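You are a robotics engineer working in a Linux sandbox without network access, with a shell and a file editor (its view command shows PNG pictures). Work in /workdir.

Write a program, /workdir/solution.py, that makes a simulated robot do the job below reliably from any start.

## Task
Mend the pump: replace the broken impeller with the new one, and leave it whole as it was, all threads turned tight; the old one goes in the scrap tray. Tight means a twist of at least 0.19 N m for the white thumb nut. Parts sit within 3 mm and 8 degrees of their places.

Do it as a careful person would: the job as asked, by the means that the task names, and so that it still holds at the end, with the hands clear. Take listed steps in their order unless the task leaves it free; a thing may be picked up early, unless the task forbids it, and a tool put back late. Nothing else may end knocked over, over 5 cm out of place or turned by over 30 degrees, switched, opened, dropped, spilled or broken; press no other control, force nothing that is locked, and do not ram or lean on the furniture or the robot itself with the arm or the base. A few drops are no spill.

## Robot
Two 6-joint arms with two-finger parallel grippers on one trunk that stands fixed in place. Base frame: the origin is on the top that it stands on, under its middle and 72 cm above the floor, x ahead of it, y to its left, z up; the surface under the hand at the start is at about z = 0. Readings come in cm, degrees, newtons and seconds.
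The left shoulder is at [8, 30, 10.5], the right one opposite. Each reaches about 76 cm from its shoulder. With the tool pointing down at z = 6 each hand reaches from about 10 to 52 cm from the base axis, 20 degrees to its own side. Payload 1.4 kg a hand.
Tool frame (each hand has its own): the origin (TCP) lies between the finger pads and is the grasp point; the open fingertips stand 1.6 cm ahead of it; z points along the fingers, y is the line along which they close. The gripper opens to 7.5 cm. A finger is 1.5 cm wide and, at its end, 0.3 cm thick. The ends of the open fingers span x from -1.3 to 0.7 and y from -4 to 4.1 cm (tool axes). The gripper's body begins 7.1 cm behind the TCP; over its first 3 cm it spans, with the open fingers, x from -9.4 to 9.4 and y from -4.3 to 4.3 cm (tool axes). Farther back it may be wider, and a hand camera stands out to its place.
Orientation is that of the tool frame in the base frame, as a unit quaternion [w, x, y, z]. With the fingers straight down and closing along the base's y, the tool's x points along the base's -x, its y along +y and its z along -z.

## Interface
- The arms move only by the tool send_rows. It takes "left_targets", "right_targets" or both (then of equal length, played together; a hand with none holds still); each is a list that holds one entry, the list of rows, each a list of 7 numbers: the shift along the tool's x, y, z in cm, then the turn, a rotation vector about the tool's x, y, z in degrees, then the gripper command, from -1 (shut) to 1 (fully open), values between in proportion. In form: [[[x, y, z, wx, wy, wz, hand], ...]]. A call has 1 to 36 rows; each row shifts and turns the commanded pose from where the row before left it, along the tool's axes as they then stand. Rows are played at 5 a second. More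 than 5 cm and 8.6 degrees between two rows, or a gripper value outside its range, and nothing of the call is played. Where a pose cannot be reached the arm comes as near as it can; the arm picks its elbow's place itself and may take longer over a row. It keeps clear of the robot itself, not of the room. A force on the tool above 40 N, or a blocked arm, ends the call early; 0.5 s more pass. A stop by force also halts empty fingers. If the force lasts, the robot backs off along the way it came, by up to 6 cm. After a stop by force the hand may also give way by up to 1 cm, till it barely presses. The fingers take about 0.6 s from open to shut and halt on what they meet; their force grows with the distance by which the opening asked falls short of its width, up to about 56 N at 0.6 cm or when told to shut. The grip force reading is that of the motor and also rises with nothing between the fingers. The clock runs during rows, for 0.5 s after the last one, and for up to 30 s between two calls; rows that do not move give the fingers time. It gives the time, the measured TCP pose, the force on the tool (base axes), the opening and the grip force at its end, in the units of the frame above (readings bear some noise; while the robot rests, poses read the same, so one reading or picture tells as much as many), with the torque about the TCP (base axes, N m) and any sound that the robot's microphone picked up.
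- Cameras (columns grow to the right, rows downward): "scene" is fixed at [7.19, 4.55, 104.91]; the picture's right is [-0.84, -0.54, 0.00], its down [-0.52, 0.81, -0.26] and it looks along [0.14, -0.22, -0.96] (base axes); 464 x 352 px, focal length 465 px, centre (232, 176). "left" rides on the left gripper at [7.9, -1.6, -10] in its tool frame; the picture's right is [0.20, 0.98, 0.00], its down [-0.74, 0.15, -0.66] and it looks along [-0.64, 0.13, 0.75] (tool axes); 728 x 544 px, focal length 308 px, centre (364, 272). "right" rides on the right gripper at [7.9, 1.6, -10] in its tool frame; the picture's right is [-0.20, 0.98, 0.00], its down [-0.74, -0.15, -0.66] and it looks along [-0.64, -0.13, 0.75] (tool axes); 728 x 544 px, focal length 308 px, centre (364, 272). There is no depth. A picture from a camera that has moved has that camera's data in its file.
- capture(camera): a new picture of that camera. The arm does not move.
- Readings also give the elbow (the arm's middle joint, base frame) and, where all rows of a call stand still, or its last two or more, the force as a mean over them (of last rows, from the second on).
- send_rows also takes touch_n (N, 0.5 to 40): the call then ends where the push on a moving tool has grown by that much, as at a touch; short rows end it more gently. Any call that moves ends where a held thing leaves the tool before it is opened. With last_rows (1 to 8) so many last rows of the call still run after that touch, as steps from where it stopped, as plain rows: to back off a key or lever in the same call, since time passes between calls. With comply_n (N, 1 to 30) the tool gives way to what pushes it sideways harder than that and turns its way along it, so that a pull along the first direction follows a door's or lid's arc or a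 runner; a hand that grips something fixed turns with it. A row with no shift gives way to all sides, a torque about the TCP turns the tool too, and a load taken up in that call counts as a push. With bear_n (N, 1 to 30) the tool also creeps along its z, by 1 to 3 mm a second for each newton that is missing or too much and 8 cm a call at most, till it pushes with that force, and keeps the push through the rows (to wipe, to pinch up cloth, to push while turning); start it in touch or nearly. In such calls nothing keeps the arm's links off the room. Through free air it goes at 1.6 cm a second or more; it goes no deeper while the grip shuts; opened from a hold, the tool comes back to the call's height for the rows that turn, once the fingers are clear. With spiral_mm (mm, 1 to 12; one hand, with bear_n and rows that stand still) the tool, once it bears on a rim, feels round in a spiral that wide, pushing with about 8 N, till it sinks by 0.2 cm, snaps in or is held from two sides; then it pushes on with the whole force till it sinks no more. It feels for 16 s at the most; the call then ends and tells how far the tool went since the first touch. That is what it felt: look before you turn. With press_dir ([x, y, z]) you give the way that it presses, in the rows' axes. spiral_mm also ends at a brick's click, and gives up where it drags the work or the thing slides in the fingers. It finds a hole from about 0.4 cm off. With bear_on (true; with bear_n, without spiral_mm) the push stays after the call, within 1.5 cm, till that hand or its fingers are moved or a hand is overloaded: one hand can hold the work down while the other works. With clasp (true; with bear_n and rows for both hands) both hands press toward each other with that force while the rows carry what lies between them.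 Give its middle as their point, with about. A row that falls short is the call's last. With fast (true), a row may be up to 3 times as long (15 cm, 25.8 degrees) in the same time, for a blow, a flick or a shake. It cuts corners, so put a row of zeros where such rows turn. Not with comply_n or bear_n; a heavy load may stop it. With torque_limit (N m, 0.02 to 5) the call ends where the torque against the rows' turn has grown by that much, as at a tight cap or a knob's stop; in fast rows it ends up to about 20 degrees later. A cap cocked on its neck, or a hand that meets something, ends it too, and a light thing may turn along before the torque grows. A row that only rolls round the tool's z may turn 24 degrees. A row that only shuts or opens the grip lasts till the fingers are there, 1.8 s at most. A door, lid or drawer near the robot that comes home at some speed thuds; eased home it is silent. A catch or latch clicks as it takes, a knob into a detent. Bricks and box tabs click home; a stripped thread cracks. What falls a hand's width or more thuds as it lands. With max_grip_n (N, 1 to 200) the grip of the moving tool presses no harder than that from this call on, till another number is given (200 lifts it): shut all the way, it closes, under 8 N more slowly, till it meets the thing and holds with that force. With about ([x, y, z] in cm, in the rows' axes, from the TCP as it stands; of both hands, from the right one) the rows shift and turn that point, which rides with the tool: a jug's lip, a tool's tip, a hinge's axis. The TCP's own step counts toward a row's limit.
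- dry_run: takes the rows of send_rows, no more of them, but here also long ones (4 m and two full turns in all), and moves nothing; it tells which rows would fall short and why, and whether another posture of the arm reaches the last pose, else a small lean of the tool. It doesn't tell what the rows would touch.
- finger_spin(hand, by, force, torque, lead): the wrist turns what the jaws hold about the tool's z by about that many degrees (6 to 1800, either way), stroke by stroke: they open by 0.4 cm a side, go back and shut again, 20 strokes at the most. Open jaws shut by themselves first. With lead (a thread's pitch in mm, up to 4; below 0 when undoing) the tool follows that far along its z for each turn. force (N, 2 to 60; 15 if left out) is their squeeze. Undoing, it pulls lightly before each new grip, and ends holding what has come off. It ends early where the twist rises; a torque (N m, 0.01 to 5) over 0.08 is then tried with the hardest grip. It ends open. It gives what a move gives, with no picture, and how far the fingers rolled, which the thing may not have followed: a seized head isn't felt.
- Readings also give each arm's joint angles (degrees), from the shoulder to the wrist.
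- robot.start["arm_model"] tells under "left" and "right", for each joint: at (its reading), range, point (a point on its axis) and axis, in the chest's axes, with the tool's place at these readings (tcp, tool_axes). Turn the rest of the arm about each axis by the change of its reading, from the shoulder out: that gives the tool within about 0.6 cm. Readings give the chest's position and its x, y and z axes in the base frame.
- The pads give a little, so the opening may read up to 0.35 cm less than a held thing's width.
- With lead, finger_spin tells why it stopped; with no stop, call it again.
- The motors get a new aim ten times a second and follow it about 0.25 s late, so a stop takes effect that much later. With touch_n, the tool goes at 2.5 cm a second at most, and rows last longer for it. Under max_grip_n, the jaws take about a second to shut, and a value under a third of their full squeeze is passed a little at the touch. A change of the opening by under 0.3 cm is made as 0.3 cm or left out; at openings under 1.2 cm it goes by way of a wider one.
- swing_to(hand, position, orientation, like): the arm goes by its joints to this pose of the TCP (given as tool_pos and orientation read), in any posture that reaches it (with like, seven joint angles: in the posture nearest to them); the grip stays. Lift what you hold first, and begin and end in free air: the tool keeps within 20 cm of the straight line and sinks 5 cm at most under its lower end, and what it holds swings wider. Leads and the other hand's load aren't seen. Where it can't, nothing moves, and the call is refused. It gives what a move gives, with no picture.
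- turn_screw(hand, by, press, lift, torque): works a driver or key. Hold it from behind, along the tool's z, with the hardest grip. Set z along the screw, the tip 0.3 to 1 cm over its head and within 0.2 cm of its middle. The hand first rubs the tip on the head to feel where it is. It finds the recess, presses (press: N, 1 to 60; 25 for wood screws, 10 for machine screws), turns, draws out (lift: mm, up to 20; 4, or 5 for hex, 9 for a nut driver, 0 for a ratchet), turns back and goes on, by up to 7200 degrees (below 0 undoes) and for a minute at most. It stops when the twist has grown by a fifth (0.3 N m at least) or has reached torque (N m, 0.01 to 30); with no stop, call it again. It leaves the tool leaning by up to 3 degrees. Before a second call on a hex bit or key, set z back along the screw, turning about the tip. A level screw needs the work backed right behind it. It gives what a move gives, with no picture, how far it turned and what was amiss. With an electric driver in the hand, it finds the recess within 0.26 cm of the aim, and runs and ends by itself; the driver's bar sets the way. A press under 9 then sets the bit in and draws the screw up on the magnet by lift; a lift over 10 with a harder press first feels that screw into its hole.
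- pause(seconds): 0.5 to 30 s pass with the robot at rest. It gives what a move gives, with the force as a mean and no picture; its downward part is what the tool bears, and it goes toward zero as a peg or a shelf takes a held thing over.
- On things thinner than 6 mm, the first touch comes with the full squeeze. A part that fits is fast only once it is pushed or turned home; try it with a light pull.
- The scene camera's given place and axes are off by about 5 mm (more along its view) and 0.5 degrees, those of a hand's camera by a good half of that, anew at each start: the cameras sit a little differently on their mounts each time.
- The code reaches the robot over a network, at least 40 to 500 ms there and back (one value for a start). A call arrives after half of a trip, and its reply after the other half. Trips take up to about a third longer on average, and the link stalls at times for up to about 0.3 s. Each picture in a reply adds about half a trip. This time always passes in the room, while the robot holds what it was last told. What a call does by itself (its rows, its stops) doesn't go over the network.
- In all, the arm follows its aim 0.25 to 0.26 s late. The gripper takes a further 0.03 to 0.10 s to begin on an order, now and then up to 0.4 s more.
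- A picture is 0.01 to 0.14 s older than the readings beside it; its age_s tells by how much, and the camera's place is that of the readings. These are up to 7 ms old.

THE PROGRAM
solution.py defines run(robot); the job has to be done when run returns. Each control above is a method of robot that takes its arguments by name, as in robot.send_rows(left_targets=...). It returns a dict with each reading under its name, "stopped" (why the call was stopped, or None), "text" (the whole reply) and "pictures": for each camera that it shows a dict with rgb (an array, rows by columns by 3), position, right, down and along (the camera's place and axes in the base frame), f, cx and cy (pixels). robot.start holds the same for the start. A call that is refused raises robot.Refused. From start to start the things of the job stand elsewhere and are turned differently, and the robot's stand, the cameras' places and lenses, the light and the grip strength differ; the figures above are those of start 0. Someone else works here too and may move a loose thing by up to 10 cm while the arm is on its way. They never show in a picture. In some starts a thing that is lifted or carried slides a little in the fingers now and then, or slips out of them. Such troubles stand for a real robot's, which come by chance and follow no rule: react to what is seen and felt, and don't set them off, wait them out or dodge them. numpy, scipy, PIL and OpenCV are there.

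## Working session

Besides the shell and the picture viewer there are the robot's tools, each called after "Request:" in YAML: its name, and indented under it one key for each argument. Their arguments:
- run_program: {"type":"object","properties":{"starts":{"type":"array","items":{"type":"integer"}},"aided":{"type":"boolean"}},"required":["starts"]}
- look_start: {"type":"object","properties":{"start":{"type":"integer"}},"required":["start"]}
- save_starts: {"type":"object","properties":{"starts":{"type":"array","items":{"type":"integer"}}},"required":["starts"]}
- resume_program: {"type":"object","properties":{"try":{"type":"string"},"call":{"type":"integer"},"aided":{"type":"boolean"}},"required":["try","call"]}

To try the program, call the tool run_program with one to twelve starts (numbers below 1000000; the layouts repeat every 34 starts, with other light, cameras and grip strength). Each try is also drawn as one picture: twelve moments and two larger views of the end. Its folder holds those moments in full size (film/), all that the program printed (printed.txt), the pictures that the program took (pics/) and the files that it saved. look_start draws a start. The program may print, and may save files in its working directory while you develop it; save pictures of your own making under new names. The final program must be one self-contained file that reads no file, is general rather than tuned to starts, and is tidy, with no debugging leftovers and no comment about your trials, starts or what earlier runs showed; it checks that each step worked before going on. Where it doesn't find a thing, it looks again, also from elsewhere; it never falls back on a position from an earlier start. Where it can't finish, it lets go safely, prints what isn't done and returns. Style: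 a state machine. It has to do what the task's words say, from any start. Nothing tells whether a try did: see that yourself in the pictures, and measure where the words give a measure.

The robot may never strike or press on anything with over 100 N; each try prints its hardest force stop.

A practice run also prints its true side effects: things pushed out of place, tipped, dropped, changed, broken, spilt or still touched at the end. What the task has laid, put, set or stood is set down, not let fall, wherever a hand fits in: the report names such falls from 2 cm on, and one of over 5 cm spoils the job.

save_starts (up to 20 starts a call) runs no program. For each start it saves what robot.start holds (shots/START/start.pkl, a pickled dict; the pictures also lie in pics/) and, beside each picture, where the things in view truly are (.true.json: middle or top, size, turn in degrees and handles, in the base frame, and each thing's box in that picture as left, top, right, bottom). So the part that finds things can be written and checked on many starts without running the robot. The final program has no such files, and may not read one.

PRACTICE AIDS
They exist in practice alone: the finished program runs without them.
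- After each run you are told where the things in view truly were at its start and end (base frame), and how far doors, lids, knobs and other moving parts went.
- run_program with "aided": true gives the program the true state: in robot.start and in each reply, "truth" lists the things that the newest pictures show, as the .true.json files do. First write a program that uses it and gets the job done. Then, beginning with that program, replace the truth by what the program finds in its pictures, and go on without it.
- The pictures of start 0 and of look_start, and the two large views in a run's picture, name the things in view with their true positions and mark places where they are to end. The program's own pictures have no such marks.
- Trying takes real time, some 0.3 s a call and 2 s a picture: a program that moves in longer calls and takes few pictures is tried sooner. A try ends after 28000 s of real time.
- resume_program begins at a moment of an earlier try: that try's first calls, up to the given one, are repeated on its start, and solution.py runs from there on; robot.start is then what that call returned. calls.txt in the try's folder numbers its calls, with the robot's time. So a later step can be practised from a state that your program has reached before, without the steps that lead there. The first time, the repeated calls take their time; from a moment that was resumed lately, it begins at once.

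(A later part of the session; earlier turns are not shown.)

```bash
cd /workdir; for s in 340 343 344 348 357 361 372 60 373 342 353; do echo "## $s"; awk '/^== take_off_cap/{p=1} /^== scrap_old/{p=0} p' runs/022_start$s/log.txt | grep -E "drawn|holding|take_off_cap:|see pump" | cut -c1-175 | head -7; done
```

```text
## 340
  #137 see pump 0.87 n=209 (22.00 -16.53 0.09 | 0.0 0.1 -34.9) | body[21.5,-16.0,5.2]y-35t0 cap[21.5,-16.0,10.3]y-35t0 bro[21.5,-16.1,8.0]y-35t0
  #139 see pump 0.87 n=199 (21.96 -16.49 0.07 | -0.1 -0.0 -34.7) | body[21.5,-16.0,5.2]y-35t0 cap[21.5,-16.0,10.3]y-35t0 bro[21.5,-16.1,8.0]y-35t0
  #143 t=411.9 drawn (21.99 -16.58 10.09 | -0.1 0.3 40.3) lag=[0. 0. 0.] F=[ 0.9 -0.2  2.1] Tz=-0.01 gap=1.54 stopped in row 5 (right hand): the force on the tool changed by a
  #154 see pump 0.42 n=256 (30.06 -30.74 1.00 | -0.6 0.7 -36.3) | 
take_off_cap: the pump is not where it was
## 343
  #160 see pump 0.90 n=218 (25.69 -6.75 0.10 | 0.0 0.1 -99.5) | body[26.7,-6.6,5.2]y-100t0 cap[26.7,-6.6,10.3]y-100t0 bro[26.7,-6.7,8.0]y-100t0
  #162 see pump 0.86 n=210 (25.61 -6.74 0.05 | -0.0 0.1 -99.4) | body[26.7,-6.6,5.2]y-100t0 cap[26.7,-6.6,10.3]y-100t0 bro[26.7,-6.7,8.0]y-100t0
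  #166 t=471.5 drawn (25.69 -6.74 9.96 | -0.6 -0.2 49.3) lag=[0. 0. 0.] F=[ 0.9  0.2 -0.2] Tz=0.01 gap=1.6 stopped in row 7 (right hand): the force on the tool changed by as m
  #170 see pump 0.84 n=233 (25.86 -7.13 -0.57 | -1.6 -1.9 -100.7) | body[26.7,-6.6,5.2]y-100t0 cap[26.7,-6.6,10.3]y-100t0 bro[26.7,-6.7,8.0]y-100t0
  #172 holding (array([0.66, 0.36, 0.35, 8.68, 4.5 , 0.14]), array([ 4. ,  6.7, 18.2]), "_gap: 1.6\nright_finger_force: 52.7\nright_joint angles: [49.9, 2.4, 0.0, 102.6, 57.3,
  #173 t=489.9 drawn (25.84 -6.72 12.20 | -0.0 -0.4 49.2) lag=[-0.13 -0.05  0.17] F=[ 0.7  0.9 -2.1] Tz=-0.01 gap=1.6  {'heard': 'pop'} | body[26.7,-6.6,5.2]y-100t0 cap[26.7,-
## 344
  #158 see pump 0.83 n=223 (22.39 -13.98 0.05 | 0.4 -0.1 -132.1) | body[23.1,-13.9,5.2]y-133t0 cap[23.1,-13.9,10.3]y-133t0 bro[23.1,-13.9,8.0]y-133t0
  #160 see pump 0.81 n=200 (22.38 -14.05 0.06 | 0.2 -0.2 -132.2) | body[23.1,-13.9,5.2]y-133t0 cap[23.1,-13.9,10.3]y-133t0 bro[23.1,-13.9,8.0]y-133t0
  #164 t=476.4 drawn (22.25 -14.00 10.12 | 0.0 -0.0 44.4) lag=[0. 0. 0.] F=[ 0.3 -0.6  1.3] Tz=0.04 gap=1.57 stopped in row 7 (right hand): the force on the tool changed by as
  #168 see pump 0.74 n=212 (22.08 -14.37 0.76 | -1.1 0.6 -131.8) | body[23.1,-13.9,5.2]y-133t0 cap[23.1,-13.9,10.4]y-133t0 bro[23.1,-13.9,8.0]y-133t0
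  #170 holding (array([ -0.24,   0.34,   0.98, -11.3 ,   0.05,  -1.58]), array([-5. , 14.8, 15.8]), "ight_finger_force: 55.1\nright_joint angles: [44.4, -14.7, 0.0, 118.0, 59.
  #171 t=495.6 drawn (22.49 -13.89 12.24 | 0.4 -0.6 44.3) lag=[-0.22 -0.12  0.2 ] F=[-1.2 -1.  -0.9] Tz=0.03 gap=1.57   | body[23.1,-13.9,5.2]y-133t0 cap[23.3,-13.7,12.6]y-132
take_off_cap: the left arm was stopped: stopped in row 20 (left hand): the arm was blocked; the commanded pose is now the measured one
## 348
  #151 see pump 0.84 n=211 (22.80 19.39 0.07 | 0.2 0.2 -25.3) | body[24.1,19.6,5.2]y-26t0 cap[24.1,19.6,10.3]y-26t0 bro[24.2,19.6,8.0]y-25t0
  #153 see pump 0.84 n=197 (22.82 19.40 0.07 | 0.1 0.2 -25.2) | body[24.1,19.6,5.2]y-26t0 cap[24.1,19.6,10.3]y-26t0 bro[24.2,19.6,8.0]y-25t0
  #157 t=491.1 drawn (22.81 19.44 9.93 | -0.1 0.4 -32.1) lag=[0. 0. 0.] F=[-0.3  0.1 -2.6] Tz=-0.02 gap=1.56 stopped in row 6 (left hand): the force on the tool changed by as 
  #168 see pump 0.72 n=240 (23.49 19.95 1.58 | 2.8 1.6 -26.4) | body[24.1,19.6,5.2]y-26t0 cap[24.1,19.6,10.3]y-16t0 bro[24.2,19.6,8.0]y-25t0
  #170 holding (array([  0.78,   0.25,   0.92, -10.69,   0.77,   2.86]), array([ -5. , -14.7,  13.2]), "ight_finger_force: 42.3\nright_joint angles: [68.9, 27.5, 0.0, 141.3, -
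  #171 t=528.7 drawn (23.07 19.36 12.32 | -0.5 -0.7 -31.9) lag=[-0.25  0.16 -0.03] F=[-1.5  1.  -2.3] Tz=0.02 gap=1.54  {'heard': 'pop'} | body[24.2,19.7,5.2]y-26t0 cap[24.4,1
## 357
  #141 see pump 0.91 n=212 (34.78 18.66 0.06 | -0.1 0.3 -114.5) | body[35.1,18.9,5.2]y-113t0 cap[35.1,18.9,10.3]y-113t0 bro[35.1,18.9,8.0]y-113t0
  #143 see pump 0.90 n=204 (34.82 18.66 0.07 | -0.1 0.1 -114.5) | body[35.1,18.9,5.2]y-113t0 cap[35.1,18.9,10.3]y-113t0 bro[35.1,18.9,8.0]y-113t0
  #146 t=421.1 drawn (34.81 18.75 10.06 | 0.2 0.4 -21.7) lag=[0. 0. 0.] F=[-2.7  0.7  0. ] Tz=0.01 gap=1.58 stopped in row 6 (left hand): the force on the tool changed by as m
  #157 see pump 0.75 n=205 (34.33 18.31 0.14 | 1.1 6.8 -114.6) | body[35.1,18.9,5.2]y-113t0 cap[35.1,18.9,10.3]y-113t0 bro[35.1,18.9,8.0]y-113t0
  #159 holding (array([ 0.47, -0.76,  0.64, -9.51,  0.06, -1.2 ]), array([-0.3, -8.7, 12.8]), "ight_finger_force: 38.9\nright_joint angles: [45.9, 34.8, 0.0, 125.0, -60.0, 65.
  #160 t=455.1 drawn (35.10 18.60 12.59 | -0.1 -0.6 -21.9) lag=[-0.32  0.08 -0.11] F=[-0.6  0.6 -1.9] Tz=-0.05 gap=1.58  {'heard': 'pop'} | body[35.1,18.9,5.2]y-113t0 cap[35.4
## 361
  #147 see pump 0.83 n=220 (23.72 -11.52 0.06 | 0.0 0.3 -135.4) | body[21.3,-11.5,5.2]y-136t0 cap[21.3,-11.5,10.3]y-136t0 bro[21.3,-11.5,8.0]y-136t0
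  #149 see pump 0.82 n=202 (23.75 -11.44 0.09 | 0.3 -0.0 -135.6) | body[21.3,-11.5,5.2]y-136t0 cap[21.3,-11.5,10.3]y-136t0 bro[21.3,-11.5,8.0]y-136t0
  #153 t=423.8 drawn (23.55 -11.48 9.88 | -0.3 0.1 46.4) lag=[0. 0. 0.] F=[1.2 2.1 0.5] Tz=-0.02 gap=1.58 stopped in row 5 (right hand): the force on the tool changed by as mu
  #164 see pump 0.50 n=210 (21.23 -27.82 1.06 | 5.2 -1.4 -135.2) | 
take_off_cap: the pump is not where it was
## 372
  #166 see pump 0.89 n=206 (17.26 -9.96 0.08 | 0.1 0.3 -147.8) | body[18.7,-10.0,5.2]y-147t0 cap[18.7,-10.0,10.3]y-147t0 bro[18.7,-9.9,8.0]y-147t0
  #168 see pump 0.87 n=190 (17.34 -10.00 0.08 | 0.2 0.2 -148.0) | body[18.7,-10.0,5.2]y-147t0 cap[18.7,-10.0,10.3]y-147t0 bro[18.7,-9.9,8.0]y-147t0
  #172 t=474.2 drawn (17.40 -10.08 10.06 | -1.0 0.2 60.5) lag=[0. 0. 0.] F=[-1.2 -2.   0.2] Tz=-0.03 gap=1.55 stopped in row 8 (right hand): the force on the tool changed by a
  #176 see pump 0.63 n=211 (20.85 -15.43 -0.78 | 6.5 1.0 -147.5) | 
  #178 holding (array([ 0.19,  1.4 , -0.42, -4.7 ,  0.34,  1.01]), array([-12.8,  28.1,  23.1]), " 1.55\nright_finger_force: 58.1\nright_joint angles: [60.2, -14.4, 0.0, 117.2
  #179 t=494.6 drawn (17.58 -9.97 12.38 | -0.1 -1.2 60.8) lag=[-0.15 -0.16  0.07] F=[ 0.2 -1.5 -2. ] Tz=-0.01 gap=1.55  {'heard': 'pop'} | body[19.1,-11.6,5.2]y-150t0 cap[18.9
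## 60
  #142 see pump 0.87 n=206 (15.88 15.64 0.16 | 0.0 0.4 -148.4) | body[15.2,15.4,5.2]y-150t0 cap[15.2,15.4,10.3]y-150t0 bro[15.1,15.4,8.0]y-150t0
  #144 see pump 0.83 n=197 (16.04 15.67 0.09 | 0.2 -0.7 -148.1) | body[15.2,15.4,5.2]y-150t0 cap[15.2,15.4,10.3]y-150t0 bro[15.1,15.4,8.0]y-150t0
  #147 t=455.5 drawn (15.94 15.66 10.09 | -0.2 0.6 -55.4) lag=[0. 0. 0.] F=[ 0.8 -2.6 -0.4] Tz=0.0 gap=1.61 stopped in row 6 (left hand): the force on the tool changed by as m
  #158 see pump 0.49 n=253 (6.43 26.89 1.22 | -6.2 -0.6 -145.4) | 
take_off_cap: the pump is not where it was
## 373
  #142 see pump 0.83 n=206 (37.06 -16.08 0.09 | -0.1 0.3 -84.2) | body[35.8,-16.0,5.2]y-85t0 cap[35.8,-16.0,10.3]y-85t0 bro[35.8,-16.1,8.0]y-85t0
  #144 see pump 0.81 n=194 (37.12 -15.96 0.08 | 0.1 0.1 -84.2) | body[35.8,-16.0,5.2]y-85t0 cap[35.8,-16.0,10.3]y-85t0 bro[35.8,-16.1,8.0]y-85t0
  #148 t=435.2 drawn (37.23 -16.07 10.07 | -0.3 -0.4 24.0) lag=[0. 0. 0.] F=[3.6 2.3 1.3] Tz=-0.08 gap=1.53 stopped in row 7 (right hand): the force on the tool changed by as 
take_off_cap: the left arm was stopped: stopped in row 3 (left hand): the arm was blocked (forearm on something outside); the commanded pose is now the measured one
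  #167 see pump 0.87 n=205 (36.34 -16.31 0.07 | -0.3 0.2 -83.8) | body[35.0,-16.1,5.2]y-84t0 cap[35.0,-16.1,10.3]y-84t0 bro[34.9,-16.1,8.0]y-84t0
  #169 see pump 0.86 n=191 (36.37 -16.22 0.09 | -0.1 0.0 -83.9) | body[35.0,-16.1,5.2]y-84t0 cap[35.0,-16.1,10.3]y-84t0 bro[34.9,-16.1,8.0]y-84t0
  #176 t=490.9 drawn (36.43 -16.07 9.89 | 0.0 -0.4 24.4) lag=[0. 0. 0.] F=[4.3 2.2 1.5] Tz=0.04 gap=1.53 stopped in row 7 (right hand): the force on the tool changed by as muc
## 342
  #157 see pump 0.85 n=215 (15.35 2.00 0.12 | 0.3 0.1 -86.2) | body[14.7,2.4,5.2]y-85t0 cap[14.7,2.4,10.3]y-85t0 bro[14.7,2.4,8.0]y-85t0
  #159 see pump 0.84 n=208 (15.36 1.97 0.08 | 0.1 0.1 -86.2) | body[14.7,2.4,5.2]y-85t0 cap[14.7,2.4,10.3]y-85t0 bro[14.7,2.4,8.0]y-85t0
  #163 t=473.8 drawn (15.47 1.95 10.07 | -0.2 0.1 -71.7) lag=[0. 0. 0.] F=[-1.5  3.8 -3.1] Tz=0.02 gap=1.53 stopped in row 8 (left hand): the force on the tool changed by as m
  #174 see pump 0.71 n=241 (13.54 2.16 1.53 | 1.4 4.0 -85.9) | body[14.7,2.4,5.2]y-85t0 cap[14.7,2.4,10.3]y-86t0 bro[14.7,2.4,8.0]y-85t0
  #176 holding (array([ 0.76,  0.17,  0.62, -7.03,  2.59, -2.67]), array([  5.7, -18.1,  18. ]), "_gap: 0.0\nright_finger_force: 41.5\nright_joint angles: [40.3, 1.0, 0.0, 169
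  #177 t=508.1 drawn (15.46 1.71 12.46 | -0.9 -0.1 -71.9) lag=[-0.05  0.21  0.01] F=[ 0.   0.6 -2.2] Tz=-0.01 gap=1.53  {'heard': 'pop'} | body[14.7,2.4,5.2]y-85t0 cap[14.8,2.
## 353
  #166 see pump 0.87 n=217 (25.53 -11.71 0.08 | 0.2 0.0 -79.6) | body[26.9,-11.5,5.2]y-80t0 cap[26.9,-11.5,10.3]y-80t0 bro[26.9,-11.5,8.0]y-80t0
  #168 see pump 0.89 n=190 (25.59 -11.79 0.07 | 0.1 -0.0 -79.7) | body[26.9,-11.5,5.2]y-80t0 cap[26.9,-11.5,10.3]y-80t0 bro[26.9,-11.5,8.0]y-80t0
  #172 t=470.9 drawn (25.44 -11.77 10.00 | 0.1 0.4 43.3) lag=[0. 0. 0.] F=[ 1.3  2.1 -0.1] Tz=-0.04 gap=1.56 stopped in row 7 (right hand): the force on the tool changed by as
  #176 see pump 0.84 n=229 (26.34 -11.58 0.63 | -0.8 -0.3 -79.8) | body[26.9,-11.5,5.2]y-80t0 cap[26.9,-11.5,10.3]y-80t0 bro[26.9,-11.5,8.0]y-80t0
  #178 holding (array([ 0.42, -0.06,  1.19,  9.51,  1.86,  2.03]), array([-1.2, 11.1, 14.8]), "\nright_finger_force: 56.1\nright_joint angles: [42.5, -6.4, 0.0, 110.9, 56.8, 8
  #179 t=488.9 drawn (25.73 -11.79 12.36 | 0.7 -0.4 43.1) lag=[-0.2  -0.11  0.01] F=[ 0.6  0.2 -1.2] Tz=0.01 gap=1.56  {'heard': 'pop'} | body[26.9,-11.6,5.2]y-80t0 cap[27.1,-
```

```bash
cd /workdir && ls && wc -l src/*
```

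```text
build.sh
dev
old
pics
runs
shots
solution.py
src
start0
  112 src/a_geometry.py
  315 src/b_vision.py
   96 src/c_shapes.py
  210 src/d_arm.py
  245 src/e_bench.py
  240 src/f1_mover.py
  240 src/f2_handler.py
  332 src/f3_fitter.py
  244 src/g_job.py
 2034 total
```

```bash
cd /workdir && cat src/a_geometry.py src/b_vision.py
```

```text
from contextlib import contextmanager, suppress
from functools import cached_property
from itertools import product
from typing import NamedTuple

import cv2
import numpy as np
from scipy.spatial.distance import cdist
from scipy.spatial.transform import Rotation


# ---------------------------------------------------------------- geometry
# Lengths are in cm, angles in degrees, poses are 4 x 4 matrices.

def pose(position=(0, 0, 0), turn=(0, 0, 0)):
    """The pose with this position and this rotation vector."""
    T = np.eye(4)
    T[:3, :3] = Rotation.from_rotvec(np.radians(turn)).as_matrix()
    T[:3, 3] = position
    return T


def upright(x, y, z, yaw=0.0):
    return pose((x, y, z), (0, 0, yaw))


def inv(T):
    out = np.eye(4)
    out[:3, :3] = T[:3, :3].T
    out[:3, 3] = -T[:3, :3].T @ T[:3, 3]
    return out


def apply(T, points):
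    return np.asarray(points, float) @ T[:3, :3].T + T[:3, 3]


def turn_of(T):
    return np.degrees(Rotation.from_matrix(T[:3, :3]).as_rotvec())


def yaw_of(T):
    return float(np.degrees(np.arctan2(T[1, 0] - T[0, 1], T[0, 0] + T[1, 1])))


def tilt_of(T):
    return float(np.degrees(np.arccos(np.clip(T[2, 2], -1, 1))))


def wrap(angle, period=360.0):
    return (angle + period / 2) % period - period / 2


def bearing(vector):
    return float(np.degrees(np.arctan2(vector[1], vector[0])))


def polar(radius, angle):
    return radius * np.array([np.cos(np.radians(angle)), np.sin(np.radians(angle))])


def shifted(T, shift):
    """T moved along the base's axes."""
    return pose(shift) @ T


def displaced(T, step, about):
    """T shifted by step[:3] and turned by step[3:], in the base's axes, about one of its own points."""
    point = apply(T, about)
    return pose(point + step[:3], step[3:]) @ pose(-point) @ T


def displacement(A, B, about):
    """The step by which A is displaced to B."""
    return np.concatenate([apply(B, about) - apply(A, about), turn_of(B @ inv(A))])


def offset(A, B):
    """Shift and turn that take A to B, in A's axes."""
    D = inv(A) @ B
    return np.concatenate([D[:3, 3], turn_of(D)])


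def norm(vector):
    return float(np.linalg.norm(vector))


FLIP = pose(turn=(0, 180, 0))


def pointing_down(x, y, z, yaw):
    """A tool pose with the fingers down; the hand's camera looks out along the bearing yaw."""
    return upright(x, y, z, yaw) @ FLIP


def leaning(lean):
    """The tool leaning out by this angle, with its pads round the z axis and its tips at z = 0."""
    c, s = polar(1, lean)
    return pose((-0.1 * c - 1.1 * s, 0, 1.6 * c + max(0.6 * s, -0.45 * s)), (0, -lean, 0)) @ FLIP


def gripping(x, y, z, yaw, lean=15):
    """A tool pose with the pads round the upright line (x, y) and the tips at height z.

    The usual lean keeps the fingers' slanted backs clear of the pump and eases the wrist.
    """
    return upright(x, y, z, yaw) @ leaning(lean)


LEANING = gripping(0, 0, 0, 0)


# ---------------------------------------------------------------- outlines in pictures

class Outline:
    """Points and tangents along a thing's edges, and upright cylinders that may hide them."""

    def __init__(self, middle=0.0):
        self.points = np.zeros((0, 3))
        self.tangents = np.zeros((0, 3))
        self.flanks = np.zeros(0)  # how far a point stands aside from its axis, as seen by the eye
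        self.solids = []
        self.middle = np.array([0, 0, middle], float)

    @property
    def size(self):
        return float(np.linalg.norm(self.points - self.middle, axis=1).mean())

    def add(self, points, tangents, flanks=0.0):
        self.points = np.vstack([self.points, points])
        self.tangents = np.vstack([self.tangents, tangents])
        self.flanks = np.concatenate([self.flanks, np.zeros(len(points)) + flanks])
        return self

    def ring(self, centre, radius, count, arc=(0, 360)):
        a = np.radians(arc[0] + (np.arange(count) + 0.5) / count * (arc[1] - arc[0]))
        rim = np.stack([np.cos(a), np.sin(a), 0 * a], 1)
        return self.add(np.add(centre, radius * rim), np.cross([0, 0, 1], rim))

    def line(self, a, b, count, flank=0.0):
        a, b = np.array(a, float), np.array(b, float)
        t = (np.arange(count)[:, None] + 0.5) / count
        return self.add(a + t * (b - a), np.tile((b - a) / norm(b - a), (count, 1)), flank)

    def box(self, x0, x1, y0, y1, z, spacing, corner=0.0):
        for y in (y0, y1):
            self.line((x0 + corner, y, z), (x1 - corner, y, z), int((x1 - x0) / spacing))
        for x in (x0, x1):
            self.line((x, y0 + corner, z), (x, y1 - corner, z), int((y1 - y0) / spacing))
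        return self

    def solid(self, x, y, radius, low, high):
        self.solids.append((x, y, radius, low, high))
        return self

    def pillar(self, x, y, radius, low, high, count):
        """An upright cylinder and its two flanks."""
        for flank in (-radius, radius):
            self.line((x, y, low), (x, y, high), count, flank)
        return self.solid(x, y, radius - 0.04, low, high)

    def join(self, other, place, edges=True):
        if edges:
            self.add(apply(place, other.points), other.tangents @ place[:3, :3].T, other.flanks)
        for x, y, radius, low, high in other.solids:
            x, y, z = apply(place, (x, y, 0))
            self.solid(x, y, radius, low + z, high + z)
        return self

    def seen_from(self, eye):
        sight = eye[:2] - self.points[:, :2]
        reach = np.maximum(np.linalg.norm(sight, axis=1), 1e-6)
        sine = np.clip(self.flanks / reach, -1, 1)[:, None]
        aside = (sight[:, ::-1] * (-1, 1) * np.sqrt(1 - sine ** 2) + sight * sine) / reach[:, None]
        return self.points + np.pad(aside * self.flanks[:, None], ((0, 0), (0, 1)))


def behind_cylinders(points, eye, solids):
    sight = eye - points
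    hidden = np.zeros(len(points), bool)
    flat = sight[:, :2]
    rise = np.where(np.abs(sight[:, 2]) < 1e-6, 1e-6, sight[:, 2])
    for x, y, radius, low, high in solids:
        levels = (low - points[:, 2]) / rise, (high - points[:, 2]) / rise
        first, last = np.maximum(np.minimum(*levels), 0.003), np.minimum(np.maximum(*levels), 1.0)
        start = points[:, :2] - (x, y)
        t = -(start * flat).sum(1) / ((flat * flat).sum(1) + 1e-9)
        t = np.clip(t, first, np.maximum(first, last))
        hidden |= (last > first) & (np.linalg.norm(start + t[:, None] * flat, axis=1) < radius)
    return hidden


def behind_fingers(points, eye, gap):
    """Which points (tool axes) the fingers or the gripper's body hide from the eye."""
    hidden = np.zeros(len(points), bool)
    sight = eye - points
    pieces = [[(0, 0, 1, -6.3), (1, 0, 0, 1.5)]]
    for side in (-1, 1):
        common = [(1, 0, 0, 0.7), (0, -side, 0, 0.05 - gap / 2), (0, 0, 1, 1.7), (-1, 0, 0.95, 2.1)]
        pieces.append(common + [(0, side, 0.2, gap / 2 + 0.66)])
        pieces.append(common + [(0, side, 0.43, gap / 2 + 0.36), (0, 0, 1, -0.8)])
    for planes in pieces:
        planes = np.array(planes, float)
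        room = planes[:, 3] - points @ planes[:, :3].T
        rate = sight @ planes[:, :3].T
        t = room / np.where(np.abs(rate) < 1e-9, 1e-9, rate)
        enter = np.where(rate < 0, t, 0).max(1)
        leave = np.where(rate >= 0, t, 1).min(1)
        hidden |= leave > np.maximum(enter, 0) + 0.002
    return hidden


class Fit(NamedTuple):
    place: np.ndarray
    count: int      # of the outline's points that are in view
    score: float    # the share of them that lie on edges
    support: float  # the same, weighted by how near and clear the edges are


def best_of(fits):
    return max(fits, key=lambda fit: fit.support)


class View:
    """A picture with its camera's pose; for a hand's camera also the tool's pose and opening."""

    def __init__(self, picture, camera=None, tool=None, gap=None):
        self.rgb = np.ascontiguousarray(picture["rgb"])
        self.camera = camera_pose(picture) if camera is None else camera
        self.tool, self.gap = tool, gap
        self.f = picture["f"]
        self.centre = np.array([picture["cx"], picture["cy"]]) - 0.5
        self.size = np.array(self.rgb.shape[1::-1])

    @cached_property
    def smooth(self):
        return cv2.GaussianBlur(self.rgb.astype(np.float32), (0, 0), 0.8)

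    @cached_property
    def slopes(self):
        toned = 16 * np.sqrt(self.smooth + 12)
        return cv2.Sobel(toned, cv2.CV_32F, 1, 0) / 8, cv2.Sobel(toned, cv2.CV_32F, 0, 1) / 8

    @property
    def eye(self):
        return self.camera[:3, 3]

    def project(self, points):
        q = (np.asarray(points) - self.eye) @ self.camera[:3, :3]
        return self.centre + self.f * q[..., :2] / np.maximum(q[..., 2:], 0.1)

    def ray(self, pixels):
        q = (np.asarray(pixels, float) - self.centre) / self.f
        return np.concatenate([q, np.ones(q.shape[:-1] + (1,))], -1) @ self.camera[:3, :3].T

    def shows(self, points):
        """Which points lie in the picture and clear of the hand."""
        pixels = self.project(points)
        seen = ((pixels > 3) & (pixels < self.size - 4)).all(1)
        if self.tool is not None:
            back = inv(self.tool)
            seen &= ~behind_fingers(apply(back, points), apply(back, self.eye), self.gap)
        return seen

    def hues(self, points):
        """The logarithms of red to green and of blue to green at a list or grid of points."""
        pixels = self.project(points).astype(np.float32)
        colours = np.log(cv2.remap(self.smooth, pixels.reshape(len(pixels), -1, 2), None, cv2.INTER_LINEAR) + 10)
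        return (colours[..., ::2] - colours[..., 1:2]).reshape(pixels.shape)

    def trace(self, outline, place):
        """The visible points of an outline: their places, pixels and normals in the picture."""
        eye = apply(inv(place), self.eye)
        points = outline.seen_from(eye)
        seen = self.shows(apply(place, points)) & ~behind_cylinders(points, eye, outline.solids)
        points = points[seen]
        pixels = self.project(apply(place, points))
        along = self.project(apply(place, points + 0.01 * outline.tangents[seen])) - pixels
        along /= np.linalg.norm(along, axis=1, keepdims=True) + 1e-12
        return points, pixels, along[:, ::-1] * (-1, 1)

    @cached_property
    def edge_maps(self):
        """For twelve directions: how clear an edge lies within a pixel or two."""
        gx, gy = self.slopes
        xx, yy, xy = (gx * gx).mean(2), (gy * gy).mean(2), (gx * gy).mean(2)
        maps = []
        for angle in range(0, 180, 15):
            c, s = polar(1, angle).astype(np.float32)
            across = np.maximum(c * c * xx + 2 * c * s * xy + s * s * yy, 0)
            edge = np.maximum(np.sqrt(across) - 1.5 * np.sqrt(np.maximum(xx + yy - across, 0)), 0)
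            edge = cv2.dilate(edge / (edge + 3.5), np.ones((3, 3), np.uint8))
            maps.append(cv2.GaussianBlur(edge, (0, 0), 1.5))
        return np.array(maps)

    def nearest_edges(self, pixels, normals, reach):
        """How far along each normal the likeliest edge lies, and how clear it is (0 to 1)."""
        steps = np.arange(-reach - 0.5, reach + 0.51, 0.5)
        grid = (pixels[:, None] + steps[:, None] * normals[:, None]).astype(np.float32)
        gx, gy = (cv2.remap(g, grid, None, cv2.INTER_CUBIC) for g in self.slopes)
        nx, ny = normals[:, 0, None, None], normals[:, 1, None, None]
        across = np.sqrt(((gx * nx + gy * ny) ** 2).mean(2))
        along = np.sqrt(((gy * nx - gx * ny) ** 2).mean(2))
        mid = across[:, 1:-1]
        peak = (mid >= across[:, :-2]) & (mid > across[:, 2:]) & (mid > 2 * along[:, 1:-1]) & (mid > 1.2)
        merit = peak * mid / (mid + 5) * np.exp(-(steps[1:-1] / reach) ** 2)
        best, rows = merit.argmax(1) + 1, np.arange(len(pixels))
        a, b, c = (across[rows, best + k] for k in (-1, 0, 1))
        between = np.clip(0.5 * (a - c) / (a - 2 * b + c - 1e-9), -1, 1)
        return steps[best] + 0.5 * between, (merit.max(1) > 0) * b / (b + 5)

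    def refine(self, outline, place, prior, sigma, reaches=(4, 3, 2, 1.5)):
        """Draw an outline onto the picture's edges; sigma is how far it may lie from the prior."""
        stiffness = 1 / np.square(sigma)
        small = np.array([1e-3] * 3 + [1e-2] * 3)
        for reach in reaches:
            points, pixels, normals = self.trace(outline, place)
            if len(points) < 8:
                break
            away, weight = self.nearest_edges(pixels, normals, reach)
            goal = pixels + away[:, None] * normals

            def miss(T):
                return ((self.project(apply(T, points)) - goal) * normals).sum(1)

            slope = np.stack([(miss(displaced(place, d, outline.middle)) - miss(place)) / d.sum()
                              for d in np.diag(small)], 1)
            for _ in range(4):
                error = miss(place)
                w = weight / (1 + (error / (0.35 * reach)) ** 2) ** 2
                drift = displacement(prior, place, outline.middle)
                step = np.linalg.solve(slope.T @ (slope * w[:, None]) + np.diag(stiffness),
                                       -slope.T @ (w * error) - stiffness * drift)
                place = displaced(place, step, outline.middle)
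        return self.judge(outline, place)

    def judge(self, outline, place):
        _, pixels, normals = self.trace(outline, place)
        if len(pixels) < 8:
            return Fit(place, 0, 0.0, 0.0)
        away, weight = self.nearest_edges(pixels, normals, 1.5)
        score = float(np.mean((weight > 0) & (np.abs(away) < 1.0)))
        return Fit(place, len(pixels), score, float(np.mean(np.sqrt(weight) * np.exp(-away ** 2))))

    def candidates(self, outline, guesses, reach, least=12):
        """Slide the outline over the picture from each guess; the best poses come first."""
        reach, stride = int(reach), 2 if reach > 20 else 1
        maps = np.pad(self.edge_maps, ((0, 0), (reach, reach), (reach, reach)))
        found = []
        for guess in guesses:
            _, pixels, normals = self.trace(outline, guess)
            if len(pixels) < 12:
                continue
            bins = np.round(np.arctan2(normals[:, 1], normals[:, 0]) * 12 / np.pi).astype(int) % 12
            total = sum(maps[k, y:y + 2 * reach + 1:stride, x:x + 2 * reach + 1:stride]
                        for k, (x, y) in zip(bins, np.round(pixels).astype(int))) / max(len(pixels), least)
            row, column = np.unravel_index(total.argmax(), total.shape)
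            middle = apply(guess, outline.middle)
            ray = self.ray(self.project(middle) + stride * np.array([column, row]) - reach)
            moved = self.eye + ray * abs((middle - self.eye)[2]) / max(abs(ray[2]), 1e-3)
            found.append((float(total[row, column]), shifted(guess, moved - middle)))
        return [place for _, place in sorted(found, key=lambda item: -item[0])]

    def find(self, outline, prior, sigma, reach, variants=((0,) * 6,), tries=4):
        """The best fit of an outline within reach pixels of the prior and its variants."""
        guesses = [displaced(prior, np.array(v, float), outline.middle) for v in variants]
        starts = self.candidates(outline, guesses, reach)[:tries]
        if 0 < reach < 20:
            starts.append(prior)
        fits = [self.refine(outline, start, prior, sigma) for start in starts]
        return self.polish(outline, best_of(fits or [self.judge(outline, prior)]), prior, sigma)

    def polish(self, outline, fit, prior, sigma):
        """Start afresh from poses close to a fit for as long as that finds a better one."""
        hop = np.minimum([0, 0, 0.3] + [7 / outline.size] * 3, sigma)
        hops = np.vstack([np.diag(hop)[2:], hop * [(0, 0, a, b, c, 0) for a in (-1, 0, 1) for b in (-1, 1) for c in (-1, 1)],
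                          -np.diag(hop)[2:]])
        for _ in range(4):
            starts = self.candidates(outline, [displaced(fit.place, step, outline.middle) for step in hops], 5)[:5]
            better = best_of([fit] + [self.refine(outline, start, prior, sigma, (2.5, 2, 1.5)) for start in starts])
            if better.support < fit.support + 0.005:
                break
            fit = better
        return fit

    def locate(self, outline, prior, least, turns=(0,)):
        """Fit a level thing near its prior pose; the search widens while the fit scores under least."""
        fit = self.find(outline, prior, (1, 1, 0.3, 1.5, 1.5, 4), 14, spread_over(yaw=turns), 6)
        for reach, heights, tilts in ((60, (-0.6, 0, 0.6), (-1.5, 1.5)),
                                      (130, np.linspace(-1.4, 1.4, 5), (-4.5, -1.5, 1.5, 4.5))):
            if fit.score < least:
                steps = spread_over(heights, tilts, turns if len(turns) > 1 else (-4, 0, 4))
                fit = best_of([fit, self.find(outline, prior, (3, 3, heights[-1], 5, 5, 5), reach, steps, 10)])
        return fit

    def hunt(self, outline, spots, spacing, attitudes, sigma, tries, alike=12):
        """Fits anywhere near the spots, in any of the attitudes and no more than alike in one place; the best first."""
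        guesses = [shifted(attitude, spot) for spot in spots for attitude in attitudes]
        reach = min(0.6 * spacing * self.f / min((norm(self.eye - spot) for spot in spots), default=1), 60)
        starts, middles = [], np.zeros((0, 3))
        for start in self.candidates(outline, guesses, reach, 0.4 * len(outline.points)):
            middle = apply(start, outline.middle)
            if len(starts) < tries and (np.linalg.norm(middles - middle, axis=1) < 1.5).sum() < alike:
                starts, middles = starts + [start], np.vstack([middles, middle])
        return sorted((self.refine(outline, start, start, sigma) for start in starts), key=lambda fit: -fit.support)


def grid(xs, ys, spacing):
    """Points on the table."""
    return [np.array([x, y, 0.0]) for x in np.arange(xs[0], xs[1] + 0.1, spacing)
            for y in np.arange(ys[0], ys[1] + 0.1, spacing)]


def turned(yaws):
    return [upright(0, 0, 0, yaw) for yaw in yaws]


def camera_pose(picture):
    axes = np.array([picture["right"], picture["down"], picture["along"]], float).T
    return pose(picture["position"], np.degrees(Rotation.from_matrix(axes).as_rotvec()))


def spread_over(z=(0,), tilt=(0,), yaw=(0,)):
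    """Steps for View.find: every mix of these heights, tilts and turns."""
    return [(0, 0, dz, a, b, c) for dz in z for a in tilt for b in tilt for c in yaw]
```

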